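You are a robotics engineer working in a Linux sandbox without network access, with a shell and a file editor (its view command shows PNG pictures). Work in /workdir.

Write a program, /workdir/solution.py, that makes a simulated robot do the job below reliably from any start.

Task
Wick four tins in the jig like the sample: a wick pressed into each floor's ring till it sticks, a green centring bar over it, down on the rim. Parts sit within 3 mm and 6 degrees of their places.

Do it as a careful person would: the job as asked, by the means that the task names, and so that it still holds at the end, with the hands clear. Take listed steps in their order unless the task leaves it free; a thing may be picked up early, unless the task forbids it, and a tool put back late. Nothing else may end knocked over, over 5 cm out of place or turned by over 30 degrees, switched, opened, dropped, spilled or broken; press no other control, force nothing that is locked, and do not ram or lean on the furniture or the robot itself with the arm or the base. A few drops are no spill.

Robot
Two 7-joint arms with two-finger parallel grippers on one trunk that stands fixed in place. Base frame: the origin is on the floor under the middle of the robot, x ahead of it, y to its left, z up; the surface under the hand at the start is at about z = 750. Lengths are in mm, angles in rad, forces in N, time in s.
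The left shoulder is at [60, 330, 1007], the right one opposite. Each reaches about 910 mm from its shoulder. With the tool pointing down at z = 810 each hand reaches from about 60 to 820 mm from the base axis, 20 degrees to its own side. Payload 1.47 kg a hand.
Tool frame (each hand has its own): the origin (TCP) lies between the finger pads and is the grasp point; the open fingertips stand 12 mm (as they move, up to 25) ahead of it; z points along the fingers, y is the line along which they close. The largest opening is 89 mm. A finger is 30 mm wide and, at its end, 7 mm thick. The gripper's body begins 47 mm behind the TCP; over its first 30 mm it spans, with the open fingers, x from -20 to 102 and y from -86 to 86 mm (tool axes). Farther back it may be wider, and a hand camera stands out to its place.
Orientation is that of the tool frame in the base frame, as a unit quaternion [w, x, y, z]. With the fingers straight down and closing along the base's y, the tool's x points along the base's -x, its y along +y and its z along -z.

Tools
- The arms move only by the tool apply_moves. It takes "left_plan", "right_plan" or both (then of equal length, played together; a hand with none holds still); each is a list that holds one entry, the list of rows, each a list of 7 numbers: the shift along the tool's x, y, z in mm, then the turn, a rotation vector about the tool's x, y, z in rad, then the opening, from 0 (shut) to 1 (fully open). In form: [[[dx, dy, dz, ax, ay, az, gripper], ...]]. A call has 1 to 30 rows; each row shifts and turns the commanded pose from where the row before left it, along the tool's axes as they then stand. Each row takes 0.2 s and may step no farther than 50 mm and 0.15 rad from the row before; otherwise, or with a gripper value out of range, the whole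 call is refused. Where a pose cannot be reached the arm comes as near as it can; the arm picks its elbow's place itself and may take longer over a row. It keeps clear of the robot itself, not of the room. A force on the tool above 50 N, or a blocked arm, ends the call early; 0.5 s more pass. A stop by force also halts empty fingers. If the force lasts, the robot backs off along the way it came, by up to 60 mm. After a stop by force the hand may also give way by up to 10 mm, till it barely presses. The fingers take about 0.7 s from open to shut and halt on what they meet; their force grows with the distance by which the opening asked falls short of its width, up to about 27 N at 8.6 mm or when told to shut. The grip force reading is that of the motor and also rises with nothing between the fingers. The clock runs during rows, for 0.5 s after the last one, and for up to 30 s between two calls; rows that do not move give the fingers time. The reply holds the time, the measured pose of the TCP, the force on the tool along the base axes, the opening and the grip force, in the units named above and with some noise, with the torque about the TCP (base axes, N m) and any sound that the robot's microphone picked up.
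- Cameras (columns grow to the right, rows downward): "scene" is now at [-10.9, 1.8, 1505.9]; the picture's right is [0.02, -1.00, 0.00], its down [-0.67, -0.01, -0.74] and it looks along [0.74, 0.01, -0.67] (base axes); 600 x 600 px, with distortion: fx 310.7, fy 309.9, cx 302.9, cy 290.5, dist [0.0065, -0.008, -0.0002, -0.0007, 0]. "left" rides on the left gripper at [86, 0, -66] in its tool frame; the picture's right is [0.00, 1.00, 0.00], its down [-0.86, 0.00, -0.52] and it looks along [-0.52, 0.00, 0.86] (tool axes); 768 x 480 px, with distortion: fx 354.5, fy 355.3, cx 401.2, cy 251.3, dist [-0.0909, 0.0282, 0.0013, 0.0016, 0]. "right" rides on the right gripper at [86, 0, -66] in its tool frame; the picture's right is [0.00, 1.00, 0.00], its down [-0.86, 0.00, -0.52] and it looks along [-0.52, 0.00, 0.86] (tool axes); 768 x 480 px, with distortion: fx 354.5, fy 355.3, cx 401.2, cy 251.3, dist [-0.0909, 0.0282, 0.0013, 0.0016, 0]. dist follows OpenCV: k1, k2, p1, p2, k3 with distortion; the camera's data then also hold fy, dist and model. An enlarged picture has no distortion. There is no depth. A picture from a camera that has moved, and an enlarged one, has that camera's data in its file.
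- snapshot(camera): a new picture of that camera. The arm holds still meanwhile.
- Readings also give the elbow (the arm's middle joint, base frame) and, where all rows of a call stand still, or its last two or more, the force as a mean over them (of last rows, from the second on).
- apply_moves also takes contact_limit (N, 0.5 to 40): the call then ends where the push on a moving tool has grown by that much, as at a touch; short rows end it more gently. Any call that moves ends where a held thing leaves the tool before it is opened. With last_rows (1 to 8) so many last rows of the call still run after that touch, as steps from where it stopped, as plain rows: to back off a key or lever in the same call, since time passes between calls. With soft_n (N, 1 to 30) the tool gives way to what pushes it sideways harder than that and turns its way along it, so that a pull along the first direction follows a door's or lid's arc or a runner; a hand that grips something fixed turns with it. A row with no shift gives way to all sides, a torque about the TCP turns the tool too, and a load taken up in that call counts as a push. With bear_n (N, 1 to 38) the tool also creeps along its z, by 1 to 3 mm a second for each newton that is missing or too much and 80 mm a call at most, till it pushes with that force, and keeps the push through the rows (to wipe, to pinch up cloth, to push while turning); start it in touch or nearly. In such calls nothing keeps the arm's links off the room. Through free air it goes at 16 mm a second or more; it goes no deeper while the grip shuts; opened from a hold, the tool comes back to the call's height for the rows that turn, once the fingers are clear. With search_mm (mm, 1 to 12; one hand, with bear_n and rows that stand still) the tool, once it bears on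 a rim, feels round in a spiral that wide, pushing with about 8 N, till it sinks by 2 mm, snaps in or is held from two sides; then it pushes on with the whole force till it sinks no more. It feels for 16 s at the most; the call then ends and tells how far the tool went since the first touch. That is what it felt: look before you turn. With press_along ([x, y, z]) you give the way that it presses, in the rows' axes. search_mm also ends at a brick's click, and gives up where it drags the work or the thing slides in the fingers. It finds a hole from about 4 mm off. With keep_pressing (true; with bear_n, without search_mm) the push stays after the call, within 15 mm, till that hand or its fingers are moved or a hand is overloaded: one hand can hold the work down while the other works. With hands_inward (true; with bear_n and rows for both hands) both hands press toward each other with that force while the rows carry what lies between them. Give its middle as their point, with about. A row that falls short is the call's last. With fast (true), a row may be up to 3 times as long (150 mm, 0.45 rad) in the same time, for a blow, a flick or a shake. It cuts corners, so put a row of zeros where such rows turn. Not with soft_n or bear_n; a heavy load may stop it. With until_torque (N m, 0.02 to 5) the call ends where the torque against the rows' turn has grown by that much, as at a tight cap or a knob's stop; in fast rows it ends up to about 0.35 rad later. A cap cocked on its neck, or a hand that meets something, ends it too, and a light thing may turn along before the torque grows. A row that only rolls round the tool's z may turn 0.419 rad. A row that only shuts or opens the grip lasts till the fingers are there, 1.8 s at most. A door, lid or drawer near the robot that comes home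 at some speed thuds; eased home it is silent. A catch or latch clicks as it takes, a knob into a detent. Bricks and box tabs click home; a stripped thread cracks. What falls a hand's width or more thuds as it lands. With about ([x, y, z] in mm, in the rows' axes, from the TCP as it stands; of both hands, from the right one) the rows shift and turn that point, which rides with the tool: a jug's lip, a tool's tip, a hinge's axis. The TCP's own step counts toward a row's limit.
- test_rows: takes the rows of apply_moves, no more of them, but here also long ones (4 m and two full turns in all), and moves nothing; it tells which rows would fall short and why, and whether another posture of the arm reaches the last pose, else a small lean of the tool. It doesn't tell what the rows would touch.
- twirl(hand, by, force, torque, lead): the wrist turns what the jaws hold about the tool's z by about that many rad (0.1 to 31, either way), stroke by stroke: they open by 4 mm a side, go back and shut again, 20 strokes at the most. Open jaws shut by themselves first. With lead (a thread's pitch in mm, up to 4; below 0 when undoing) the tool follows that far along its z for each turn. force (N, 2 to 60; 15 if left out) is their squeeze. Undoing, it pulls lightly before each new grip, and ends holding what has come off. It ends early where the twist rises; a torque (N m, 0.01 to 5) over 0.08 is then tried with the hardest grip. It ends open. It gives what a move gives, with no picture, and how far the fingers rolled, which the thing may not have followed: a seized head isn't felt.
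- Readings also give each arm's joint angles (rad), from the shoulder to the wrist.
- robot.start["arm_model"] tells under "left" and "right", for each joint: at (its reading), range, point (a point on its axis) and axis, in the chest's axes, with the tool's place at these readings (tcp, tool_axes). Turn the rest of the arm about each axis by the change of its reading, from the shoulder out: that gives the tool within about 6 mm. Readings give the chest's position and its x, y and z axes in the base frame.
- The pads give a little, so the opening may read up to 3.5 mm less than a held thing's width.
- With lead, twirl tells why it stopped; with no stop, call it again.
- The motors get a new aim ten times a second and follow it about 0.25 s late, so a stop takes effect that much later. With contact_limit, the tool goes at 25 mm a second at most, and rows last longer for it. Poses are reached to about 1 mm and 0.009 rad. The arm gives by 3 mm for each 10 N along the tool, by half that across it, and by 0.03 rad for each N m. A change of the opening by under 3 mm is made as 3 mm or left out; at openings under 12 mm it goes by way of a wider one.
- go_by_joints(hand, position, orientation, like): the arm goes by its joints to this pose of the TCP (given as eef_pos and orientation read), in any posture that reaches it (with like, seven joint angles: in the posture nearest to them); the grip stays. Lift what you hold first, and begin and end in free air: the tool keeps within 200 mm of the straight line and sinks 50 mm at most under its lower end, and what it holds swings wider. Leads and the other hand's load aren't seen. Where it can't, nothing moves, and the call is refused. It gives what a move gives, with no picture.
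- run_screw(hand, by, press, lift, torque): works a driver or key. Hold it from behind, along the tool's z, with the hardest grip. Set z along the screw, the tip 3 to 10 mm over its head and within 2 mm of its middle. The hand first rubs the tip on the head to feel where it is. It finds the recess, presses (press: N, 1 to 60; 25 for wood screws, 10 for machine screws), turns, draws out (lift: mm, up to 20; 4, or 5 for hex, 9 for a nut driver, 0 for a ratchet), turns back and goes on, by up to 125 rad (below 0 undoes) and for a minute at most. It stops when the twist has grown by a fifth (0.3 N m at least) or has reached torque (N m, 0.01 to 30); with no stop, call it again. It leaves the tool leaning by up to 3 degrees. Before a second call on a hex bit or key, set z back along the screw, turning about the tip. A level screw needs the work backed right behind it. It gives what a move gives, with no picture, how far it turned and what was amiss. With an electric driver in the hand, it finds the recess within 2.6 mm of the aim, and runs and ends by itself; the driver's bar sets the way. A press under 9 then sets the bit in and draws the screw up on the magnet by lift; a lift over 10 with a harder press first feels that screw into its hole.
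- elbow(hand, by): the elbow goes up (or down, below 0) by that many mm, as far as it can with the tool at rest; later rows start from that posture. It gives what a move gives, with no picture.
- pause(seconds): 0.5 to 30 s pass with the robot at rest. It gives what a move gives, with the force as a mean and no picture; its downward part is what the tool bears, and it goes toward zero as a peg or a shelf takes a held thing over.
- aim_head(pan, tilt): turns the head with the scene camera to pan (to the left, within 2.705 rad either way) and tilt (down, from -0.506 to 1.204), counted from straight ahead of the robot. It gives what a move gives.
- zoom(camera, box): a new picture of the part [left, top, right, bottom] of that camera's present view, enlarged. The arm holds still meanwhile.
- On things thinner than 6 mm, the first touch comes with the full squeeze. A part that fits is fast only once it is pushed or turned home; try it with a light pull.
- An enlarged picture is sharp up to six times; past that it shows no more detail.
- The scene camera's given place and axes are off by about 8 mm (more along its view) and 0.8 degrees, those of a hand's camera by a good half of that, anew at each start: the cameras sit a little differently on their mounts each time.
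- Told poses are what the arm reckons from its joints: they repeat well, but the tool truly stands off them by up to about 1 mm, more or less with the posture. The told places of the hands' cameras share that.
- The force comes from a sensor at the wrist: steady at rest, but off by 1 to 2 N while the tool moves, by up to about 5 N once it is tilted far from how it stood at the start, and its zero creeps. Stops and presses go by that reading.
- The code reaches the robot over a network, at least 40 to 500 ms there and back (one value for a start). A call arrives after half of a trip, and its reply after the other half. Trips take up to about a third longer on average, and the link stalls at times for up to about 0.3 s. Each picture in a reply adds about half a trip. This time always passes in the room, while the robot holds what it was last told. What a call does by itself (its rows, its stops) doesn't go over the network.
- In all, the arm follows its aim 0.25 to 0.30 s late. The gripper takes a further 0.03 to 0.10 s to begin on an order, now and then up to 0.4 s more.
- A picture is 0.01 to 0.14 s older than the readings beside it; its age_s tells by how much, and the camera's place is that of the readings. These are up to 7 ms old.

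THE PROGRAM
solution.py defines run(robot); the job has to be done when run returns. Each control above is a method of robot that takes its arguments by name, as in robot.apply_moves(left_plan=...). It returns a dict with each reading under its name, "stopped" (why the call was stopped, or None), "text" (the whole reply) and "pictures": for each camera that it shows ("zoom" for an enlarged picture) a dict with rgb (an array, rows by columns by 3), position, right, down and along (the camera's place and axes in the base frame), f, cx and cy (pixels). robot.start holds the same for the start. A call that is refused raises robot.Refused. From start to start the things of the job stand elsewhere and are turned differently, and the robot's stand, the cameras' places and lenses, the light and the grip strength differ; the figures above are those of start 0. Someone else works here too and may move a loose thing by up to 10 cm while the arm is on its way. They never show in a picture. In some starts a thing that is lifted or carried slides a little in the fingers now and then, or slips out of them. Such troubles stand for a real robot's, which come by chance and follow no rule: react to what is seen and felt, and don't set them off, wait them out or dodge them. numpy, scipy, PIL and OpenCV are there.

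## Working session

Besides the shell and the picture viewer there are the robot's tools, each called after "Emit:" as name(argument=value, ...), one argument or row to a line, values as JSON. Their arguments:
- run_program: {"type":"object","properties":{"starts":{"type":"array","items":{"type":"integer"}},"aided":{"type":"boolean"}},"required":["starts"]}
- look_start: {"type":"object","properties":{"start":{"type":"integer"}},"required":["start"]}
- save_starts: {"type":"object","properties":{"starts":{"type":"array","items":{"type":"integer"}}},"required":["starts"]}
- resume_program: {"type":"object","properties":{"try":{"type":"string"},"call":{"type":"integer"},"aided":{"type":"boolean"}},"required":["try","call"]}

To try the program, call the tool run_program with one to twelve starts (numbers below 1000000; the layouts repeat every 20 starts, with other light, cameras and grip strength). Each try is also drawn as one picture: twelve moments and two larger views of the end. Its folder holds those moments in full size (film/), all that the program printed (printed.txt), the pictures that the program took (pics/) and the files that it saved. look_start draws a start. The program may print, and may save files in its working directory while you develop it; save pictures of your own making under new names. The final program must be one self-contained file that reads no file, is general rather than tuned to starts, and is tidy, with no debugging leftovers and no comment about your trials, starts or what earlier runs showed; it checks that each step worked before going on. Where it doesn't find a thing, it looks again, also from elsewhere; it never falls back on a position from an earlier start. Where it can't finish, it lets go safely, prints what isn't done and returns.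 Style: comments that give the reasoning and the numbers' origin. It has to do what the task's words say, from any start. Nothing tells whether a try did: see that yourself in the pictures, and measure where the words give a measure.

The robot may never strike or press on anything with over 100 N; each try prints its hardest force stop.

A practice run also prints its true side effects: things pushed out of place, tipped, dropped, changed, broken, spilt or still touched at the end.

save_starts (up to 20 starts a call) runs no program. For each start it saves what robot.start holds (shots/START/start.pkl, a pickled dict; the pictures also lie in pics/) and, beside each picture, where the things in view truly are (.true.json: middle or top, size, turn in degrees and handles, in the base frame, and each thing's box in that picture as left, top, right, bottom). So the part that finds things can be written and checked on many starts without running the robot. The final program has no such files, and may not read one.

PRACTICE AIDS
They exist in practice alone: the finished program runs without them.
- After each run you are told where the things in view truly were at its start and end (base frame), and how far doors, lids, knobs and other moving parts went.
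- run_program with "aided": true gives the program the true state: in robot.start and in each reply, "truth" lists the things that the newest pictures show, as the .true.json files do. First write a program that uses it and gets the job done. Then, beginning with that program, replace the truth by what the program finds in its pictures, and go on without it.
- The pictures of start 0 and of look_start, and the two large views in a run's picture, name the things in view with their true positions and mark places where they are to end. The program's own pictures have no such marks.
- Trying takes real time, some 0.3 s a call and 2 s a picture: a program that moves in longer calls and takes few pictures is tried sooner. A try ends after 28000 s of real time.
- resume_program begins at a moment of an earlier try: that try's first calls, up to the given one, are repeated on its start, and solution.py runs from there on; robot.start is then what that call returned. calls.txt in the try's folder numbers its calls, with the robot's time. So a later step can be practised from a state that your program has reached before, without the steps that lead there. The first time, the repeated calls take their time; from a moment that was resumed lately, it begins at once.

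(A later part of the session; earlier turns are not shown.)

```bash
cd /workdir && for r in runs/0{05,06,07,08,09,1,2}*; do echo "== $r"; cut -c1-200 $r/printed.txt | head -12; done 2>/dev/null | head -230
```

```text
== runs/005_start19
go right [ 350. -400. 1000.] -> [ 350.6 -399.2 1000.1] F [0.0, 0.0, 0.1] open 88.8 0.1 stop None t 2.4 []
go left [400. 200. 950.] -> [399.4 200.2 949.6] F [-0.4, 0.1, 0.3] open 88.8 0.0 stop None t 5.2 []
go left [331. 216. 900.] -> [331.4 216.2 899.4] F [-0.2, 0.1, 0.2] open 88.8 0.1 stop None t 8.1 []
    {'name': 'candle tin', 'centre': [331.0, 216.0, 771.0], 'size': [58.0, 58.0, 42.0], 'yaw': -157.0, 'tilt': 0, 'foot_top_z': [750.0, 792.0]}
go left [331. 216. 790.] -> [330.4 215.6 789.4] F [-0.1, -0.2, 0.2] open 88.8 0.0 stop None t 9.8 []
go left [331. 216. 790.] -> [330.3 215.6 789.5] F [0.0, -0.1, 0.3] open 58.1 27.8 stop None t 11.5 []
go left [331. 216. 830.] -> [330.7 216.  829.3] F [-0.3, 0.3, 0.2] open 58.1 27.6 stop None t 12.2 []
    {'name': 'candle tin', 'centre': [331.0, 216.0, 811.0], 'size': [58.0, 58.0, 42.0], 'yaw': -158.0, 'tilt': 0, 'foot_top_z': [790.0, 832.0]}
go left [467.5 187.5 840. ] -> [467.9 188.2 839.5] F [-0.2, 0.0, -0.1] open 58.1 27.6 stop None t 14.0 []
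go left [467.5 187.5 815. ] -> [467.9 187.7 814.5] F [-0.2, 0.3, 0.1] open 58.1 28.0 stop None t 14.8 []
go left [467.5 187.5 790. ] -> [467.4 187.5 801.5] F [-0.3, 0.4, 0.5] open 58.1 27.8 stop stopped in row 11 (left hand): the force on the tool changed by as much as was asked; the commanded pose now l
go left [467.5 187.5 801.5] -> [467.4 187.6 801.4] F [-0.2, 0.1, -0.1] open 75.6 0.0 stop None t 18.6 []
== runs/006_start19
go left [467.3 187.2 898. ] -> [466.2 187.4 899.1] F [0.0, 0.1, 0.1] open 26.7 0.0 stop None t 57.7 []
    {'name': 'candle tin', 'centre': [467.0, 187.0, 783.0], 'size': [58.0, 58.0, 42.0], 'yaw': -158.0, 'tilt': 0, 'foot_top_z': [762.0, 804.0]}
    {'name': 'tabbed wick', 'centre': [467.0, 187.0, 803.0], 'size': [15.0, 15.0, 76.0], 'yaw': -88.0, 'tilt': 0, 'foot_top_z': [765.0, 841.0]}
go left [467.3 187.2 838. ] -> [467.5 187.3 838.8] F [-0.3, -0.1, 0.3] open 26.7 0.1 stop None t 58.9 []
go left [467.3 187.2 838. ] -> [466.6 187.7 838.2] F [0.0, 0.0, 0.1] open 2.3 24.4 stop None t 60.1 []
go left [467.3 187.2 840. ] -> [466.6 187.4 840. ] F [0.0, -0.2, 0.2] open 2.3 24.4 stop None t 61.5 []
go left [467.3 187.2 842. ] -> [466.5 187.3 842. ] F [-0.2, 0.1, 0.1] open 2.3 24.4 stop None t 62.9 []
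go left [467.3 187.2 844. ] -> [466.5 187.4 843.9] F [-0.4, 0.2, 0.4] open 2.3 24.5 stop None t 64.2 []
    {'name': 'candle tin', 'centre': [467.0, 187.0, 783.0], 'size': [58.0, 58.0, 42.0], 'yaw': -158.0, 'tilt': 0, 'foot_top_z': [762.0, 804.0]}
    {'name': 'tabbed wick', 'centre': [467.0, 187.0, 809.0], 'size': [15.0, 15.0, 76.0], 'yaw': -88.0, 'tilt': 0, 'foot_top_z': [771.0, 847.0]}
go left [467.3 187.2 834. ] -> [467.1 187.4 838. ] F [0.2, 0.4, 0.4] open 2.3 24.6 stop stopped in row 11 (left hand): the force on the tool changed by as much as was asked; the commanded pose now lie
go left [467.3 187.2 838. ] -> [467.8 186.9 838. ] F [-2.1, 1.1, 6.8] open 2.3 24.1 stop None t 70.5 []
== runs/007_start19
go left [467.3 187.2 838. ] -> [466.8 187.8 837.6] F [-0.4, -0.2, 0.5] open 26.7 0.0 stop None t 95.2 []
go left [467.3 187.2 838. ] -> [466.9 187.9 837.6] F [-0.2, -0.4, 0.2] open 2.3 23.8 stop None t 96.3 []
go left [467.3 187.2 840. ] -> [466.7 187.9 839.9] F [-0.1, 0.3, 0.2] open 2.3 24.0 stop None t 97.7 []
go left [467.3 187.2 842. ] -> [466.7 187.9 841.8] F [-0.2, 0.2, 0.3] open 2.3 24.2 stop None t 99.1 []
go left [467.3 187.2 844. ] -> [466.6 188.1 843.8] F [-0.1, 0.2, 0.4] open 2.3 24.1 stop None t 100.5 []
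go left [467.3 187.2 846. ] -> [466.7 187.7 845.3] F [-0.1, 0.1, 0.6] open 2.3 24.9 stop None t 101.9 []
    {'name': 'candle tin', 'centre': [467.0, 187.0, 783.0], 'size': [58.0, 58.0, 42.0], 'yaw': -158.0, 'tilt': 0, 'foot_top_z': [762.0, 804.0]}
    {'name': 'tabbed wick', 'centre': [467.0, 187.0, 811.0], 'size': [15.0, 15.0, 76.0], 'yaw': -91.0, 'tilt': 0, 'foot_top_z': [773.0, 849.0]}
== runs/008_start19
go left [467.3 187.2 920. ] -> [467.1 187.5 919.6] F [-0.1, -0.1, 0.3] open 88.8 0.1 stop None t 95.0 []
go left [447.3 187.2 930. ] -> [447.1 187.7 931. ] F [-0.4, -0.1, 0.3] open 88.8 0.0 stop None t 96.5 []
go left [447.3 187.2 900. ] -> [447.5 187.4 900. ] F [0.0, -0.2, 0.6] open 88.8 0.0 stop None t 97.3 []
go left [447.3 187.2 930. ] -> [447. 188. 930.] F [0.2, -0.1, 0.5] open 88.8 0.0 stop None t 98.3 []
go left [467.3 127.2 930. ] -> [467.6 127.2 929.9] F [0.2, -0.1, 0.3] open 88.8 0.1 stop None t 101.2 []
go left [467.3 127.2 880. ] -> [467.6 127.6 879.9] F [0.0, 0.0, 0.1] open 88.8 0.2 stop None t 102.2 []
go left [467.3 127.2 930. ] -> [467.1 128.1 929.7] F [-0.3, 0.4, 0.1] open 88.8 0.0 stop None t 103.4 []
go left [467.3 127.2 930. ] -> [467.4 127.3 930.6] F [-0.3, -0.1, 0.0] open 88.8 0.1 stop None t 104.8 []
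go left [467.3 127.2 885. ] -> [467.3 127.7 885.3] F [0.0, 0.3, 0.5] open 88.8 0.1 stop None t 105.6 []
go left [467.3 127.2 930. ] -> [467.  128.2 930.1] F [0.3, 0.3, -0.2] open 88.8 0.2 stop None t 106.6 []
go left [712. 107. 930.] -> [711.3 106.9 928.9] F [-0.1, -0.1, 0.1] open 88.8 0.0 stop None t 109.8 []
go left [712. 107. 900.] -> [711.7 107.1 901.3] F [0.3, 0.1, 0.3] open 88.8 0.2 stop None t 110.6 []
== runs/009_start19
go left [523.3 -27.  900. ] -> [524.1 -26.7 898.8] F [0.0, 0.5, 0.2] open 13.5 0.1 stop None t 21.1 []
go left [523.3 -27.  805. ] -> [523.1 -27.  804.4] F [-0.1, 0.1, 0.3] open 13.5 0.0 stop None t 22.5 []
go left [523.3 -27.  805. ] -> [523.2 -26.7 804.6] F [-0.4, 0.7, 0.0] open 2.3 24.5 stop None t 23.5 []
go left [523.3 -27.  880. ] -> [522.2 -26.3 880. ] F [-0.2, -0.1, 0.0] open 2.3 24.8 stop None t 24.5 []
go left [467.5 187.3 880. ] -> [467.1 187.8 879.9] F [-0.3, -0.4, 0.4] open 2.3 24.9 stop None t 26.1 []
go left [467.5 187.3 816. ] -> [467.6 187.7 815.7] F [-0.1, 0.1, 0.5] open 2.3 24.7 stop None t 27.1 []
    {'name': 'candle tin', 'centre': [468.0, 187.0, 783.0], 'size': [58.0, 58.0, 42.0], 'yaw': -158.0, 'tilt': 0, 'foot_top_z': [762.0, 804.0]}
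    {'name': 'tabbed wick', 'centre': [468.0, 187.0, 807.0], 'size': [15.0, 15.0, 76.0], 'yaw': -89.0, 'tilt': 0, 'foot_top_z': [769.0, 845.0]}
=== depth 2
go left [467.5 187.3 812. ] -> [467.6 187.8 811.7] F [0.1, 0.1, -0.1] open 2.3 24.5 stop None t 28.3 []
go left [466.9 187.5 810. ] -> [467.  187.8 811.3] F [1.0, 0.4, 2.9] open 2.3 24.2 stop None t 31.9 []
t: 31.9
== runs/010_start19
go left [467.5 187.3 813. ] -> [466.5 188.5 813.5] F [-0.2, 0.3, 0.2] open 0.0 22.9 stop None t 29.8 []
=== n 1
go left [467.5 187.3 813. ] -> [466.  188.3 809.6] F [-0.3, 0.0, 0.3] open 0.0 23.1 stop None t 32.4 []
[-0.22, 0.24, 0.16] [0.0, -0.05, 0.0]
     [(' tin', [468.0, 187.0, 783.0], 0, 762.0)]
go left [466.  188.3 816.6] -> [466.6 187.4 816.7] F [0.0, 0.2, 0.0] open 0.0 22.3 stop None t 34.0 []
     [(' tin', [468.0, 187.0, 783.0], 0, 762.0)]
go left [467.5 187.3 813. ] -> [467.6 188.1 813. ] F [-0.1, 0.0, 0.1] open 0.0 22.5 stop None t 35.1 []
=== n 1.5
go left [467.5 187.3 813. ] -> [467.2 188.  806.8] F [-0.3, 0.4, 0.6] open 0.0 23.2 stop None t 37.7 []
[-0.14, 0.06, 0.19] [-0.06, -0.05, 0.0]
     [(' tin', [468.0, 187.0, 783.0], 0, 762.0)]
== runs/011_start19
go left [523.3 -27.  900. ] -> [524.1 -26.7 898.8] F [0.0, 0.5, 0.2] open 13.5 0.1 stop None t 21.1 []
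go left [523.3 -27.  805. ] -> [523.1 -27.  804.4] F [-0.1, 0.1, 0.3] open 13.5 0.0 stop None t 22.5 []
go left [523.3 -27.  805. ] -> [523.2 -26.7 804.6] F [-0.4, 0.7, 0.0] open 2.3 24.5 stop None t 23.5 []
go left [523.3 -27.  880. ] -> [522.2 -26.3 880. ] F [-0.2, -0.1, 0.0] open 2.3 24.8 stop None t 24.5 []
go left [467.5 187.3 880. ] -> [467.1 187.8 879.9] F [-0.3, -0.4, 0.4] open 2.3 24.9 stop None t 26.1 []
go left [467.5 187.3 816. ] -> [467.6 187.7 815.7] F [-0.1, 0.1, 0.5] open 2.3 24.7 stop None t 27.1 []
go left [467.5 187.3 813. ] -> [467.6 188.  812.9] F [0.0, 0.1, 0.0] open 2.3 23.8 stop None t 28.1 []
=== n 1
go left [467.5 187.3 813. ] -> [467.3 187.9 811.2] F [-0.7, 0.5, 2.4] open 2.3 24.7 stop None t 30.7 []
[-0.35, 0.16, 0.85] [-0.02, 0.0, 0.0]
     [(' tin', [468.0, 187.0, 783.0], 0, 762.0), ('wick', [468.0, 187.0, 803.0], 0, 765.0)]
go left [467.3 187.9 818.2] -> [467.7 188.2 817.2] F [-0.2, 0.2, -0.1] open 2.3 24.5 stop None t 32.2 []
== runs/012_start19
go left [467.5 187.3 813. ] -> [466.4 188.5 810.4] F [-0.2, 0.5, 0.4] open 0.0 23.0 stop None t 32.0 []
[-0.21, 0.26, 0.15]
go left [466.4 188.5 814.4] -> [466.  188.5 814.3] F [-0.1, 0.4, 0.0] open 0.0 22.9 stop None t 33.0 []
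go left [467.5 187.3 817. ] -> [468.4 186.4 817.3] F [-0.1, 0.1, -0.1] open 0.0 22.8 stop None t 34.1 []
     [(' tin', [468.0, 187.0, 783.0], 0, 762.0)]
go left [467.5 187.3 812. ] -> [468.4 186.6 812.3] F [0.1, 0.1, 0.1] open 0.0 22.2 stop None t 35.4 []
STUCK False
go left [469.  187.3 812. ] -> [469.3 186.7 812.2] F [0.2, -0.1, 0.2] open 0.0 22.6 stop None t 37.2 []
SIDE 1.5 [0.07, 0.02, 0.2] [0.01, 0.02, 0.0]
     [(' tin', [468.0, 187.0, 783.0], 0, 762.0)]
go left [467.5 187.3 812. ] -> [467.8 186.5 812.4] F [-0.2, 0.2, -0.2] open 0.0 23.3 stop None t 38.1 []
go left [467.5 187.3 817. ] -> [467.5 186.6 817.1] F [-0.1, 0.1, 0.3] open 0.0 22.4 stop None t 39.3 []
== runs/013_start19
go left [523.3 -27.  900. ] -> [523.2 -25.5 899.3] F [-0.2, 0.6, -0.3] open 13.5 0.1 stop None t 21.9 []
go left [523.3 -27.  805. ] -> [523.5 -26.5 804.8] F [-0.5, -0.2, 0.3] open 13.5 0.1 stop None t 24.1 []
go left [523.3 -27.  805. ] -> [523.5 -26.3 804.7] F [-0.5, 0.4, 0.1] open 2.3 24.0 stop None t 25.1 []
go left [523.3 -27.  880. ] -> [522.7 -26.6 879. ] F [-0.2, 0.1, -0.3] open 2.3 24.2 stop None t 26.1 []
go left [467.5 187.3 880. ] -> [467.8 187.  879.6] F [-0.2, -0.1, -0.1] open 2.3 24.6 stop None t 28.4 []
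go left [467.5 187.3 816. ] -> [468.2 186.9 816.3] F [-0.3, 0.0, 0.3] open 2.3 24.2 stop None t 29.4 []
go left [467.5 187.3 813. ] -> [467.7 188.1 813.2] F [-0.1, 0.3, 0.4] open 2.3 24.4 stop None t 31.2 []
go left [467.5 187.3 813. ] -> [467.4 188.2 811.2] F [-0.2, 0.3, 0.4] open 2.3 24.6 stop None t 33.4 []
[-0.2, 0.3, 0.4] [-0.03, 0.3, 0.45]
go left [467.4 188.2 815.2] -> [467.2 188.1 814.5] F [-0.2, 0.0, 0.2] open 2.3 24.2 stop None t 34.3 []
go left [467.5 187.3 817. ] -> [467.1 187.4 817. ] F [-0.1, 0.1, 0.2] open 2.3 24.2 stop None t 35.3 []
     [(' tin', [468.0, 187.0, 783.0], 0, 762.0), ('wick', [467.0, 187.0, 809.0], 0, 771.0)]
== runs/014_start19
go left [523.3 -27.  900. ] -> [524.1 -26.7 898.8] F [0.0, 0.5, 0.2] open 13.5 0.1 stop None t 21.1 []
go left [523.3 -27.  805. ] -> [523.1 -27.  804.4] F [-0.1, 0.1, 0.3] open 13.5 0.0 stop None t 22.5 []
go left [523.3 -27.  805. ] -> [523.2 -26.7 804.6] F [-0.4, 0.7, 0.0] open 2.3 24.5 stop None t 23.5 []
go left [523.3 -27.  880. ] -> [522.2 -26.3 880. ] F [-0.2, -0.1, 0.0] open 2.3 24.8 stop None t 24.5 []
go left [467.5 187.3 880. ] -> [467.1 187.8 879.9] F [-0.3, -0.4, 0.4] open 2.3 24.9 stop None t 26.1 []
go left [467.5 187.3 816. ] -> [467.6 187.7 815.7] F [-0.1, 0.1, 0.5] open 2.3 24.8 stop None t 27.1 []
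go left [467.5 187.3 813. ] -> [467.6 188.  812.9] F [0.0, 0.1, 0.0] open 2.3 23.9 stop None t 28.1 []
go left [467.5 187.3 813. ] -> [467.7 187.8 811.1] F [-0.8, 0.4, 2.4] open 2.3 24.8 stop None t 30.3 []
[-0.8, 0.4, 2.4] [-0.69, 0.4, 1.84]
go left [467.7 187.8 815.1] -> [467.2 187.9 814.1] F [0.1, 0.1, 0.1] open 2.3 24.5 stop None t 31.3 []
go left [467.5 187.3 817. ] -> [467.5 186.8 817. ] F [-0.6, 0.5, -0.1] open 2.3 25.1 stop None t 32.2 []
     [(' tin', [468.0, 186.0, 789.0], 0, 768.0), ('wick', [468.0, 186.0, 809.0], 0, 771.0)]
== runs/015_start39
[331.0, 216.0, 771.0] [523. -27.] [{'name': 'wicking jig', 'centre': [515.0, 140.0, 761.0], 'size': [185.0, 185.0, 22.0], 'yaw': -90.0, 'tilt': 0, 'foot_top_z': [750.0, 772.0]}]
go right [ 350. -400. 1000.] -> [ 349.1 -400.4  999.7] F [-0.2, 0.3, 0.3] open 88.7 0.0 stop None t 2.0 []
go left [400. 200. 950.] -> [399.7 199.9 949.6] F [-0.1, -0.1, 0.0] open 88.7 0.0 stop None t 4.9 []
go left [331. 216. 900.] -> [331.3 215.8 899.7] F [0.3, 0.0, -0.4] open 88.7 0.1 stop None t 8.0 []
go left [331. 216. 790.] -> [330.1 215.4 789.8] F [-0.5, 0.2, -0.2] open 88.7 0.0 stop None t 9.5 []
go left [331. 216. 790.] -> [330.4 215.4 789.8] F [0.0, -0.1, -0.2] open 0.0 22.4 stop None t 11.0 []
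go left [331. 216. 830.] -> [330.6 215.6 828.8] F [-0.1, -0.1, -0.1] open 0.0 23.2 stop None t 11.9 []
go left [467.5 187.5 840. ] -> [467.6 187.7 839.5] F [-0.1, 0.0, 0.2] open 0.0 22.7 stop None t 13.4 []
go left [467.5 187.5 815. ] -> [466.9 186.7 814.1] F [0.0, -0.1, 0.0] open 0.0 22.4 stop None t 14.3 []
go left [467.5 187.5 790. ] -> [467.3 187.8 788.6] F [0.2, -0.1, 0.0] open 0.0 22.8 stop None t 18.5 []
go left [467.5 187.5 790. ] -> [467.3 187.2 789.4] F [-0.4, -0.2, 1.5] open 75.1 0.3 stop None t 20.0 []
go left [467.5 187.5 880. ] -> [466.9 187.4 878.7] F [-0.3, 0.1, 0.1] open 75.1 0.1 stop None t 21.2 []
== runs/015_start59
[331.0, 216.0, 771.0] [523. -27.] [{'name': 'wicking jig', 'centre': [515.0, 140.0, 761.0], 'size': [185.0, 185.0, 22.0], 'yaw': -90.0, 'tilt': 0, 'foot_top_z': [750.0, 772.0]}]
go right [ 350. -400. 1000.] -> [ 349.6 -400.   999.9] F [0.3, 0.2, 0.2] open 88.9 0.1 stop None t 2.0 []
go left [400. 200. 950.] -> [399.7 200.2 950.5] F [0.2, 0.2, 0.1] open 88.9 0.1 stop None t 4.9 []
go left [331. 216. 900.] -> [331.1 215.9 899.8] F [0.1, 0.1, -0.3] open 88.9 0.1 stop None t 8.0 []
go left [331. 216. 790.] -> [330.5 215.9 790.3] F [-0.1, -0.1, 0.1] open 88.9 0.1 stop None t 9.5 []
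go left [331. 216. 790.] -> [330.4 216.  790.3] F [0.0, 0.0, 0.1] open 58.1 27.5 stop None t 11.3 []
go left [331. 216. 830.] -> [331.  216.  830.1] F [-0.2, 0.1, -0.3] open 58.1 28.0 stop None t 12.2 []
go left [467.5 187.5 840. ] -> [467.7 188.2 840. ] F [0.5, 0.1, 0.0] open 58.1 28.0 stop None t 13.7 []
go left [467.5 187.5 815. ] -> [467.8 187.4 815.5] F [0.1, 0.2, -0.5] open 58.1 27.6 stop None t 14.6 []
go left [467.5 187.5 790. ] -> [467.3 187.4 802.4] F [0.0, 0.1, 0.3] open 58.1 27.9 stop stopped in row 10 (left hand): the force on the tool changed by as much as was asked; the commanded pose now li
go left [467.5 187.5 802.4] -> [467.3 187.4 802.3] F [0.0, -0.1, 0.0] open 75.6 0.0 stop None t 18.5 []
go left [467.5 187.5 880. ] -> [467.4 187.3 880.8] F [0.3, 0.3, 0.2] open 75.6 0.1 stop None t 19.7 []
== runs/016_start10
Traceback (most recent call last):
  File "solution.py", line 223, in run
    def run(robot): Aided(robot).run()
                    ~~~~~~~~~~~~~~~~^^
  File "solution.py", line 143, in run
    p=at(L.shoulder+rad*heading(az),1080); L.swing(p,L.yaw_for(p,.5),-.2); s.snap('survey',L)
                                                                           ~~~~~~^^^^^^^^^^^^
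  File "solution.py", line 117, in snap
== runs/016_start59
Traceback (most recent call last):
  File "solution.py", line 223, in run
    def run(robot): Aided(robot).run()
                    ~~~~~~~~~~~~~~~~^^
  File "solution.py", line 143, in run
    p=at(L.shoulder+rad*heading(az),1080); L.swing(p,L.yaw_for(p,.5),-.2); s.snap('survey',L)
                                                                           ~~~~~~^^^^^^^^^^^^
  File "solution.py", line 117, in snap
== runs/017_start59
TIN trouble None ([563.0, 93.0, 800.0], -95.0, 0) [562.4  91.8 823.3] 58.1
TIN trouble None ([563.0, 189.0, 797.0], -151.0, 0) [562.9 187.6 823.5] 58.1
TIN trouble None ([467.0, 93.0, 796.0], 175.0, 1) [467.2  92.7 824.8] 57.8
wick lean 0.00 n 2.5 dz 6.9 f0 [ 0.09  0.08 -0.21] f1 [-0.03  0.41  1.97] ok False
wick lean 0.00 n 3.5 dz 6.8 f0 [ 0.09  0.08 -0.21] f1 [-0.12  0.36  3.24] ok True
wick lean 0.00 n 2.5 dz 6.5 f0 [ 0.09 -0.05 -0.06] f1 [0.06 0.07 2.15] ok False
wick lean 0.00 n 3.5 dz 6.3 f0 [ 0.09 -0.05 -0.06] f1 [-0.55  0.06  2.89] ok False
wick lean 0.00 n 4.5 dz 6.4 f0 [ 0.09 -0.05 -0.06] f1 [-1.54  0.53  3.93] ok False
wick lean 0.00 n 2.5 dz 6.8 f0 [ 0.11 -0.24 -0.18] f1 [-0.87  0.46  2.28] ok True
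wick lean 0.00 n 2.5 dz 6.7 f0 [ 0.08 -0.27  0.02] f1 [ 0.36 -0.15  2.1 ] ok False
wick lean 0.00 n 3.5 dz 6.7 f0 [ 0.08 -0.27  0.02] f1 [-0.13  0.39  3.13] ok False
wick lean 0.00 n 4.5 dz 6.3 f0 [ 0.08 -0.27  0.02] f1 [-0.19 -0.24  4.05] ok False
== runs/018_start59
4 1:-0.0/0.3/-5.1- 1.5:1.0/0.2/-5.1- 2:1.1/0.3/-5.5- 2.5:2.4/0.8/-5.3S 3:2.7/0.7/-5.5S 4:3.5/1.0/-5.4S 5:4.1/1.0/-5.3S 7:6.3/1.1/-5.2S 10:9.0/2.6/-5.4- 15:13.1/3.2/-5.5- 20:16.8/4.6/-5.6-
8 1:0.9/0.1/-5.2- 1.5:1.3/0.2/-5.5S 2:1.6/0.3/-5.6S 2.5:1.9/0.5/-5.3S 3:2.3/0.2/-5.5S 4:3.1/0.5/-5.5S 5:4.4/0.6/-5.5S 7:6.2/1.6/-5.7- 10:9.0/1.5/-5.6S 15:13.7/3.3/-5.4- 20:17.3/4.0/-6.6-
16 1:1.1/0.1/-5.2S 1.5:1.2/0.3/-5.1S 2:1.7/0.5/-5.2S 2.5:2.2/0.7/-5.2S 3:2.6/0.6/-5.4S 4:3.7/1.1/-5.2S 5:4.3/1.0/-5.4S 7:6.5/1.3/-5.1S 10:8.9/2.1/-5.4S 15:13.7/3.2/-5.3S 20:17.4/2.4/-5.4-
29 1:0.9/0.1/-5.1S 1.5:0.8/0.3/-5.3S 2:1.3/0.4/-5.3S 2.5:2.1/0.1/-5.3S 3:2.6/0.8/-5.1S 4:3.6/0.8/-5.2S 5:4.5/1.0/-5.4- 7:7.0/1.7/-5.3- 10:9.9/1.9/-5.4- 15:14.8/3.0/-5.8- 20:19.2/4.0/-6.7-
== runs/019_start59
1.5x25:1.4/0.5S 1.0x25:0.9/0.2S 2.5x12:2.2/0.9- 2.5x25:2.4/0.7- 2.5x6:2.3/0.4- 2.5x25:2.4/1.0- 1.5x12:1.2/0.3- 4x12:3.5/0.4- 1.5x25:1.3/0.2- 4x6:3.0/0.4- 1.5x25:1.3/0.2- ([515.0, 140.0, 761.0], -90.0,
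1.5x25:1.4/0.2- 2.5x25:2.5/0.6- 4x12:3.6/0.4- 2.5x25:2.4/0.2- 2.5x12:2.2/0.2- 1.5x25:1.4/0.2- 1.0x25:0.8/0.4- 4x6:3.2/0.2- 2.5x6:2.0/0.3- 1.5x12:1.1/0.2- 1.5x25:1.4/0.4- ([515.0, 140.0, 761.0], -90.0,
1.5x25:1.6/0.3- 1.5x12:1.4/0.3S 1.0x25:1.1/0.2S 4x12:3.6/0.3- 1.5x25:1.4/0.2- 4x6:3.1/0.2- 2.5x25:2.3/0.5- 1.5x25:1.5/0.6- 2.5x12:2.0/0.5- 2.5x6:1.6/0.2- 2.5x25:2.3/0.3- ([515.0, 140.0, 761.0], -90.0,
1.5x25:-0.1/0.4- 1.0x25:-0.1/0.3- 1.5x12:0.0/0.3- 2.5x6:0.1/0.4- 2.5x12:0.0/0.3- 2.5x25:0.1/0.1- 2.5x25:0.1/0.2- 1.5x25:0.2/0.2- 4x12:0.1/0.3- 1.5x25:0.1/0.1- 4x6:0.2/0.1- ([515.0, 140.0, 761.0], -90.
== runs/020_start59
1.5x25:1.4/0.5 52/51/0 | 2.5x25:2.5/0.2 85/52/34
1.5x25:1.5/0.1 47/47/0 | 2.5x25:2.4/0.3 86/51/35
1.5x25:1.5/0.2 52/52/0 | 2.5x25:2.3/0.5 52/52/0 | 4x12:3.9/0.7 86/52/34
1.5x25:1.5/0.2 51/52/0 | 2.5x25:2.4/0.4 86/51/35
== runs/021_start59
1x5:0.7/0.1 t0 4/0 | 1.2x25:1.2/0.2 t0 4/0 | 2.5x25:2.4/0.5 t0 5/0 | 1.2x25:1.1/0.3 t0 5/0 | 4x25:3.8/0.9 t0 5/0 | 1.2x25:1.2/0.1 t0 4/0 | 2.5x10:2.4/0.0 t0 4/0
0.0x0:-0.3/0.3 t0 5/0 | 1.2x25:1.1/0.2 t0 4/0 | 2.5x25:2.5/0.6 t0 4/0 | 1.2x25:1.2/0.2 t0 5/0 | 4x25:3.8/1.4 t0 5/0 | 1.2x25:1.3/0.2 t0 5/0 | 2.5x10:2.3/0.3 t0 5/0
1x10:0.9/0.2 t0 5/0 | 1.2x25:1.2/0.3 t0 3/0 | 2.5x25:2.4/0.5 t0 4/0 | 1.2x25:1.2/0.1 t0 3/0 | 4x25:3.7/1.1 t0 4/0 | 1.2x25:1.1/0.5 t0 4/0 | 2.5x10:2.1/0.1 t0 4/0
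2.5x25:2.8/2.3 t0 0/0 | 1.2x25:1.3/0.1 t0 0/0 | 2.5x25:2.3/0.4 t0 5/0 | 1.2x25:1.2/0.2 t0 4/0 | 4x25:3.7/0.1 t0 5/0 | 1.2x25:1.2/0.1 t0 4/0 | 2.5x10:2.5/0.3 t0 5/0
== runs/022_start59
1.2:1.4S [0:0/0S] [6:0/0S] [7:1/0-] | 1.2:1.1S [0:0/0S] [6:0/0S] [7:0/0S] [8:3/0-] | 1.2:1.4- | 1.2:1.1- | 1.2:1.0- | 1.2:1.0-
2.5:-0.1- | 2.5:-0.1- | 4:-0.0- | 4:0.0- | 8:4.1- | 1.2:-0.1- | 1.2:0.1-
Traceback (most recent call last):
  File "solution.py", line 242, in run
    L.line(L.aim,rest=20,bear_n=n); f=L.force; zp=L.p[2]
    ~~~~~~^^^^^^^^^^^^^^^^^^^^^^^^
  File "solution.py", line 72, in line
    return self.play(poses + poses[-1:]*rest, **options)
== runs/023_start59
8:7.7/1.8S <17/17> <34/34> <57/57> [7:0/0S] [9:0/0S] [12:0/0S]
4:3.7/0.8- | 4:3.7/0.7S <17/17> <34/34> <57/57> [7:0/0S] [9:4/0-] | 4:3.8/0.6- | 1.2:1.1/0.3S <17/17> <34/34> <57/57> [7:0/0S] [9:0/0S] [12:0/0-]
15:14.6/3.6- | 15:14.4/3.4- | 1.2:1.0/0.3- | 1.2:0.9/0.2-
2.5:2.5/0.2- | 2.5:2.1/0.1- | 2.5:2.6/0.4- | 1.2:1.3/0.4S <17/17> <34/34> <57/57> [7:0/0S] [9:0/0-]
== runs/024_start59
```

```bash
cd /workdir && grep -n "set_wick\|press_in\|rim_rise" runs/033_start9/log.txt | head -24 | cut -c1-200; awk 'NR>=88 && NR<=150' runs/033_start9/log.txt | cut -c1-170
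```

```text
161:press_in (0.0s): F 1.5 roll 0 over [ 0.1 -0.  -1.3] tilt [ 0.  -0.7] [wick [622.7 188.7 762.7] tilt 0.0 err [-0.3  0.7 -2.3] truetilt 0]
170:    #110 PIC rim_rise tin
171:rim_rise tin (0.0s): x=[ 0.22  0.71 -0.32] sup=0.85 [tin [622.9 189.5 760.7] tilt 0.0 err [ 0.9  1.5 -1.3] truetilt 0]
173:    #112 PIC rim_rise tin
174:rim_rise tin (0.0s): x=[ 0.19  0.64 -0.68] sup=0.85 [tin [622.8 189.4 760.3] tilt 0.0 err [ 0.8  1.4 -1.7] truetilt 0]
186:press_in (0.0s): F 1.5 roll 0.0 over [-0.7 -0.8 -1.6] tilt [-2.5  0.9] [wick [622.2 188.3 762.4] tilt 0.1 err [-0.7  0.4 -2.6] truetilt 0]
189:    #122 PIC rim_rise tin
190:rim_rise tin (0.0s): x=[ 0.09  0.25 -0.69] sup=0.85 [tin [623.  189.4 760.3] tilt 0.0 err [ 1.   1.4 -1.7] truetilt 0]
192:    #124 PIC rim_rise tin
193:rim_rise tin (0.0s): x=[ 0.43 -0.74  3.22] sup=0.93 [tin [623.3 188.4 764.2] tilt 0.0 err [ 0.3  1.4 -1.8] truetilt 0]
201:set_wick (0.6s): 
223:press_in (0.0s): F 1.5 roll 0 over [ 0.1  0.1 -1.6] tilt [ 0.  -2.3] [wick [529.5 203.3 762.4] tilt 0.1 err [-0.4  1.2 -2.6] truetilt 2]
232:    #150 PIC rim_rise tin
233:rim_rise tin (0.0s): x=[ 0.33  0.53 -0.28] sup=0.85 [tin [529.8 203.6 760.7] tilt 0.0 err [ 0.8  1.6 -1.3] truetilt 0]
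235:    #152 PIC rim_rise tin
236:rim_rise tin (0.0s): x=[ 0.32  0.46 -0.11] sup=0.78 [tin [529.7 203.6 760.9] tilt 0.0 err [ 0.7  1.6 -1.1] truetilt 0]
246:press_in (0.0s): F 1.5 roll 0.0 over [ 0.3  0.2 -1.4] tilt [ 0.  -2.5] [wick [529.8 203.9 762.6] tilt 0.1 err [ 0.8  1.8 -2.4] truetilt 0]
249:    #160 PIC rim_rise tin
250:rim_rise tin (0.0s): x=[ 0.61  0.07 -0.22] sup=0.88 [tin [530.1 203.8 760.8] tilt 0.0 err [ 1.1  1.8 -1.2] truetilt 0]
252:    #162 PIC rim_rise tin
253:rim_rise tin (0.0s): x=[ 0.28 -0.49 -0.54] sup=0.81 [tin [529.8 203.2 760.4] tilt 0.0 err [ 0.8  1.2 -1.6] truetilt 0]
263:press_in (0.0s): F 1.5 roll 0.0 over [ 0.2  0.3 -1.4] tilt [-0.  -2.5] [wick [529.7 203.3 762.6] tilt 0.1 err [-0.3  0.2 -2.4] truetilt 0]
266:    #170 PIC rim_rise tin
267:rim_rise tin (0.0s): x=[ 0.31  0.02 -0.27] sup=0.85 [tin [529.9 203.  760.7] tilt 0.0 err [ 0.9  1.  -1.3] truetilt 0]
hand_for (0.0s): [529.  202.9 777. ] [529.4 203.1 823.3]
    #58 l t=89.5 n=11 at=[529.4, 203.2, 807.3] F=[-0.1, 0.1, 1.1] op=57.9 J=[-2.2 -0.4  2.5  2.2  0.4  0.7 -2.7] {'contact_limit': 8.0} 
lower (0.0s): over 0.5 [tin [529.  203.1 761. ] tilt 0.2 err [ 0.   1.1 -1. ] truetilt 0] x=[-0.1   0.25 -0.03  0.  ] sup=0.90
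    #59 l t=90.5 n=1 at=[529.6, 203.3, 806.1] F=[0.1, -0.1, 0.4] op=66.0 J=[-2.2 -0.4  2.5  2.2  0.4  0.7 -2.7]  
    #60 l t=92.0 n=4 at=[529.0, 203.0, 878.7] F=[-0.1, 0.1, -0.1] op=66.0 J=[-2.2 -0.2  2.4  2.1  0.2  0.9 -2.6]  
    #61 PIC measure tin in its place
measure tin in its place (0.0s): [tin [529.4 203.2 761. ] tilt 0.0 err [ 0.4  1.2 -1. ] truetilt 0] x=[ 0.4   0.03 -0.  ] sup=0.92
set_tin (0.2s): 
choose_grasp tin (0.0s): [672.8 344.7 795. ] turn 0.81 lean 0.00
    #62 l t=94.2 n=7 at=[673.3, 344.4, 878.4] F=[0.3, 0.1, 0.2] op=88.8 J=[-2.6 -0.7  2.4  1.5  0.5  1.1 -2.6]  
    #63 PIC measure tin where it was
measure tin where it was (0.0s): [tin [672.3 346.4 749. ] tilt 0.0 err [-0.7  2.4 -1. ] truetilt 0] x=[-0.51  1.66 -0.03] sup=0.99
    #64 l t=95.2 n=1 at=[672.3, 346.7, 864.7] F=[-0.3, -0.2, 0.3] op=88.8 J=[-2.6 -0.7  2.4  1.5  0.5  1.1 -2.7]  
    #65 l t=98.6 n=4 at=[672.2, 347.0, 794.5] F=[0.1, -0.2, 0.1] op=88.8 J=[-2.7 -0.8  2.5  1.6  0.6  1.  -2.7] {'contact_limit': 5} 
    #66 PIC measure tin between the fingers
measure tin between the fingers (0.0s): [tin [672.7 346.4 749. ] tilt 0.0 err [-0.3  2.4 -1. ] truetilt 0] x=[ 0.39 -0.06  0.01] sup=0.91
    #67 l t=100.6 n=1 at=[672.2, 347.0, 794.9] F=[0.1, -0.2, 0.1] op=57.9 J=[-2.7 -0.8  2.5  1.6  0.6  1.  -2.7]  
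    #68 l t=101.5 n=1 at=[672.6, 346.9, 808.2] F=[0.2, -0.1, -0.2] op=57.9 J=[-2.6 -0.8  2.5  1.6  0.6  1.  -2.7]  
    #69 l t=106.7 n=22 at=[608.5, 94.4, 822.8] F=[0.0, 0.1, 0.0] op=57.9 J=[-2.3 -0.7  2.6  1.6  0.4  1.  -2.6]  
    #70 PIC check_hold
check_hold (0.0s): [tin [608.4  94.6 776.9] tilt 0.3 err [ 1.4  1.5 -1.1] truetilt 0] x=[ 0.13  0.43 -0.07  0.  ] sup=0.90
hand_for (0.0s): [608.5  94.6 777. ] [608.7  94.7 822.9]
    #71 l t=109.8 n=11 at=[609.0, 94.9, 806.9] F=[-0.3, 0.0, 1.1] op=57.9 J=[-2.3 -0.7  2.6  1.7  0.4  0.9 -2.6] {'contact_limit': 8.0} 
lower (0.0s): over 0.5 [tin [608.8  95.1 761. ] tilt 0.3 err [ 0.8  1.  -1. ] truetilt 0] x=[ 0.13  0.43 -0.07  0.  ] sup=0.90
    #72 l t=110.8 n=1 at=[608.9, 94.6, 805.8] F=[-0.1, -0.2, 0.1] op=66.0 J=[-2.3 -0.7  2.6  1.7  0.4  0.9 -2.6]  
    #73 l t=112.2 n=4 at=[608.7, 94.3, 879.4] F=[0.0, -0.2, -0.1] op=66.0 J=[-2.2 -0.6  2.5  1.6  0.4  1.1 -2.6]  
    #74 PIC measure tin in its place
measure tin in its place (0.0s): [tin [607.9  95.  761. ] tilt 0.0 err [-0.1  2.  -1. ] truetilt 0] x=[-0.95 -0.1  -0.06] sup=0.96
set_tin (0.2s): 
choose_grasp tin (0.0s): [646.8 483.7 795. ] turn 0.76 lean 0.00
    #75 l t=115.5 n=12 at=[647.3, 482.9, 878.9] F=[0.2, -0.5, -0.8] op=88.8 J=[-2.8 -0.7  2.3  1.5  0.5  1.1 -2.7]  
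    #76 PIC measure tin where it was
measure tin where it was (0.0s): [tin [645.9 484.7 749. ] tilt 0.0 err [-1.1  1.7 -1. ] truetilt 0] x=[-0.93  0.91 -0.01] sup=1.00
    #77 l t=116.5 n=1 at=[646.6, 485.0, 864.3] F=[0.1, -0.3, 0.3] op=88.8 J=[-2.8 -0.7  2.3  1.6  0.5  1.1 -2.7]  
    #78 l t=119.9 n=4 at=[646.2, 485.2, 795.2] F=[-0.1, 0.0, 0.0] op=88.8 J=[-2.8 -0.8  2.4  1.6  0.6  1.  -2.8] {'contact_limit': 5} 
    #79 PIC measure tin between the fingers
measure tin between the fingers (0.0s): [tin [646.2 484.8 749. ] tilt 0.0 err [-0.8  1.8 -1. ] truetilt 0] x=[0.36 0.13 0.  ] sup=0.92
    #80 l t=122.0 n=1 at=[646.6, 485.1, 795.6] F=[-0.2, 0.1, 2.3] op=57.9 J=[-2.8 -0.8  2.4  1.6  0.6  1.  -2.8]  
    #81 l t=123.0 n=1 at=[645.9, 484.4, 809.0] F=[0.0, 0.0, 0.4] op=57.9 J=[-2.8 -0.8  2.4  1.6  0.6  1.  -2.8]  
    #82 l t=127.6 n=20 at=[515.5, 110.2, 829.2] F=[0.3, 0.5, 0.3] op=57.9 J=[-2.  -0.4  2.4  2.1  0.3  0.8 -2.6]  
    #83 l t=128.5 n=1 at=[515.1, 109.3, 823.0] F=[-0.3, 0.1, -0.5] op=57.9 J=[-2.  -0.4  2.5  2.1  0.3  0.8 -2.6]  
    #84 PIC check_hold
check_hold (0.0s): [tin [514.8 109.3 776.4] tilt 0.2 err [ 0.7  1.2 -0.6] truetilt 0] x=[0.32 0.27 0.46 0.  ] sup=0.88
hand_for (0.0s): [514.6 109.  777. ] [515.1 109.2 823.6]
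    #85 l t=131.5 n=11 at=[515.3, 109.1, 807.5] F=[-0.6, 0.4, 3.0] op=57.9 J=[-2.1 -0.4  2.5  2.1  0.4  0.7 -2.6] {'contact_limit': 8.0} 
lower (0.0s): over 0.4 [tin [515.  109.  760.9] tilt 0.2 err [ 0.9  1.  -1.1] truetilt 0] x=[0.32 0.27 0.46 0.  ] sup=0.88
    #86 l t=132.6 n=1 at=[515.4, 108.8, 806.5] F=[0.1, -0.1, 0.1] op=66.0 J=[-2.1 -0.4  2.5  2.1  0.4  0.7 -2.6]  
    #87 l t=134.0 n=4 at=[515.3, 109.0, 878.7] F=[0.2, -0.1, -0.2] op=66.0 J=[-2.  -0.3  2.4  2.   0.3  0.9 -2.5]  
    #88 PIC measure tin in its place
measure tin in its place (0.0s): [tin [514.6 109.4 761. ] tilt 0.0 err [ 0.6  1.4 -1. ] truetilt 0] x=[-0.39  0.34 -0.  ] sup=0.98
set_tin (0.2s): 
choose_grasp wick (0.1s): [673.9 -18.3 822. ] turn 0.55 lean 0.05
    #89 l t=136.9 n=9 at=[674.4, -17.8, 877.7] F=[0.1, 0.1, -0.4] op=21.9 J=[-2.4 -1.   2.6  0.9  0.4  1.3 -2.7]  
    #90 PIC measure wick where it was
measure wick where it was (0.0s): [wick [675.3 -18.5 757. ] tilt 0.0 err [ 0.3  0.5 -1. ] truetilt 0] x=[ 0.5  -0.21 -0.  ] sup=0.97
    #91 l t=138.1 n=1 at=[674.4, -18.5, 863.0] F=[0.0, 0.0, 0.1] op=21.9 J=[-2.4 -1.   2.6  0.9  0.4  1.3 -2.8]  
    #92 l t=140.4 n=3 at=[674.7, -18.6, 821.8] F=[-0.1, -0.1, 0.1] op=21.9 J=[-2.4 -1.   2.7  1.   0.4  1.2 -2.8] {'contact_limit': 5} 
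    #93 PIC measure wick between the fingers
measure wick between the fingers (0.0s): [wick [675.1 -18.4 757. ] tilt 0.0 err [ 0.1  0.6 -1. ] truetilt 0] x=[-0.17  0.05  0.  ] sup=0.97
    #94 l t=141.8 n=1 at=[674.6, -18.7, 821.7] F=[-0.3, -0.2, 0.1] op=2.4 J=[-2.4 -1.   2.7  1.   0.4  1.2 -2.8]  
    #95 l t=142.7 n=1 at=[674.5, -18.7, 826.9] F=[-0.1, -0.2, -0.6] op=2.4 J=[-2.4 -1.   2.6  0.9  0.4  1.2 -2.8]  
    #96 l t=146.3 n=14 at=[622.1, 188.3, 873.9] F=[-0.2, 0.0, 0.2] op=2.4 J=[-2.3 -0.6  2.4  1.7  0.4  1.  -2.6]  
    #97 PIC check_hold
```

```bash
cd /workdir && for r in runs/02[4-7]*; do echo "== $r"; cut -c1-420 $r/printed.txt | head -14; done; cat dev/e5.py
```

```text
== runs/024_start59
tab [-0.73 -0.12 61.4 ] [ 0.  0. -1.]
1.3/0.3 o0.5 t4 z-5.6 - | 1.1/0.3 o0.6 t4 z-5.8 - | 2.3/0.2 o0.3 t4 z-5.7 - | 1.0/0.2 o0.7 t4 z-6.1 - | 2.2/0.6 o0.5 t6 z-5.8 - | 1.2/0.2 o0.8 t4 z-5.9 - | 3.6/0.5 o0.3 t6 z-6.2 - | 1.0/0.3 o0.8 t4 z-5.9 - | 2.3/0.2 o0.3 t4 z-6.2 - | 1.0/0.3 o0.4 t4 z-5.7 -
tab [-0.98  0.34 61.6 ] [-0.002  0.    -1.   ]
1.0/0.4 o0.3 t2 z-5.4 S | 1.4/0.2 o0.6 t1 z-5.4 S | 2.5/0.4 o0.7 t3 z-5.5 S | 1.3/0.1 o0.8 t2 z-5.5 S | 2.5/0.4 o0.4 t3 z-5.4 S | 1.1/0.1 o0.5 t4 z-5.5 S | 3.8/1.1 o0.8 t3 z-5.3 S | 1.1/0.4 o0.9 t5 z-5.5 - | 2.4/0.3 o0.5 t5 z-5.7 - | 1.1/0.2 o0.3 t5 z-5.8 -
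tab [-9.90e-01  3.00e-02  6.15e+01] [ 0.     0.002 -1.   ]
1.2/0.1 o0.5 t3 z-5.3 S | 1.1/0.4 o0.6 t2 z-5.5 S | 2.5/0.5 o0.6 t2 z-5.4 S | 1.1/0.2 o0.6 t6 z-5.6 - | 2.5/0.5 o0.5 t6 z-5.6 - | 1.0/0.2 o0.4 t6 z-6.2 - | 4.0/0.5 o0.5 t6 z-6.2 - | 1.0/0.1 o0.3 t6 z-5.9 - | 2.3/0.3 o0.4 t8 z-6.5 - | 1.0/0.2 o0.2 t6 z-6.2 -
tab [ 0.1   0.09 61.6 ] [ 0.002 -0.    -1.   ]
1.2/0.4 o0.8 t2 z-5.4 S | 1.1/0.3 o0.5 t8 z-5.3 S | 2.5/0.2 o0.6 t4 z-5.7 - | 1.2/0.4 o1.1 t4 z-6.1 - | 2.4/0.3 o0.3 t4 z-6.3 - | 1.0/0.4 o0.5 t4 z-6.2 - | 3.7/0.3 o1.2 t4 z-6.3 - | 1.0/0.3 o0.7 t4 z-6.2 - | 2.4/0.4 o0.9 t4 z-6.3 - | 1.2/0.3 o0.5 t4 z-6.6 -
== runs/025_start59
0 o0 [5/0]
1.5 o0 1.4/0.1 z853.5 t0 [0/0] [0/0] [0/0] [0/0] [0/0]
3 o0 2.9/0.2 z852.9 t0 [6/0]
6 o0 3.1/0.3 z838.5 t1 [5/0]
10 o1 5.0/0.4 z828.0 t2 [5/0]
15 o1 8.2/0.5 z819.8 t4 [5/0]
1.5 o0 1.4/0.1 z853.0 t0 [5/0]
6 o0 3.2/0.3 z839.4 t2 [5/0]

10 o0 5.2/0.3 z829.2 t1 [5/0]
1.5 o0 1.4/0.1 z852.7 t1 [5/0]
20 o0 7.8/0.9 z788.5 t31 [37/0]
fell

== runs/026_start59
0,0: 4,-5 t0 1.4/0.3 z-5.5 - | 0,15: -16,-0 t1 1.1/0.1 z-5.7 - | lost
lost
0,0: -2,1 t0 1.6/0.4 z-5.3 S | 0,15: -8,-1 t1 1.1/0.2 z-5.6 - | 0,0: 6,-3 t0 1.3/0.1 z-5.7 - | 15,0: 1,18 t1 1.2/0.2 z-5.8 - | 0,0: 2,3 t0 1.6/0.2 z-3.7 - | 0,-15: 10,-4 t1 1.0/0.3 z-5.2 - | lost
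== runs/027_start59
lost
fell
def run(robot):
    s=Aided(robot); L,Rt=s.L,s.Rt
    T=s.truth
    bars=[np.array(t['centre']) for t in T if t['name']=='centring bar']
    park=np.array([230,-560,1080.]); Rt.swing(park,Rt.yaw_for(park,.7))
    L.grip=0.
    for y in (400,140,-120):
        R=attitude(np.pi,-.54); p=np.array([480,y,1180.])-R@[86,0,-66]; print(L.swing(p,np.pi,-.54)); s.snap('survey',L)
    p=bars[2]; y=np.radians(s.near('centring bar',p,T)['yaw']); L.grip=.5
    yaw=L.yaw_for(p,.5+(L.turn_of(p,y)-.5)%np.pi)
    L.swing(at(p,900),yaw); L.line(at(p,781),step=20); L.jaws(0.); L.line(at(p,900))
    P=np.array([480,60,900.]); Rr=attitude(np.pi/2,.7); q=P+[0,-260,60]-Rr@[86,0,-66]
    L.swing(P,0.); print(Rt.swing(at(q,1000),np.pi/2,.7),Rt.line(q))
    s.zoom('side',Rt,P+[0,0,10],110); s.zoom('side',Rt,P+[0,0,-20],40)
    L.swing(P,np.pi/2-.6,0.); L.swing(P,-np.pi/2+.1,0.) if 0 else None
    L.swing(P,np.pi/2,0.); s.zoom('side',Rt,P+[0,0,10],110)
    L.line(P,attitude(0,0)); L.line(P,attitude(0,0)@rot([-.9,0,0])); s.zoom('side',Rt,L.p+L.R@[0,0,20],45)
    L.line(P,attitude(0,0)); L.line(P,attitude(0,0)@rot([.9,0,0])); s.zoom('side',Rt,L.p+L.R@[0,0,20],45)
    L.line(P,attitude(np.pi/2,0)); L.jaws(.5); s.zoom('side',Rt,P+[0,0,10],110); L.jaws(1.); s.zoom('side',Rt,P+[0,0,10],110)
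```

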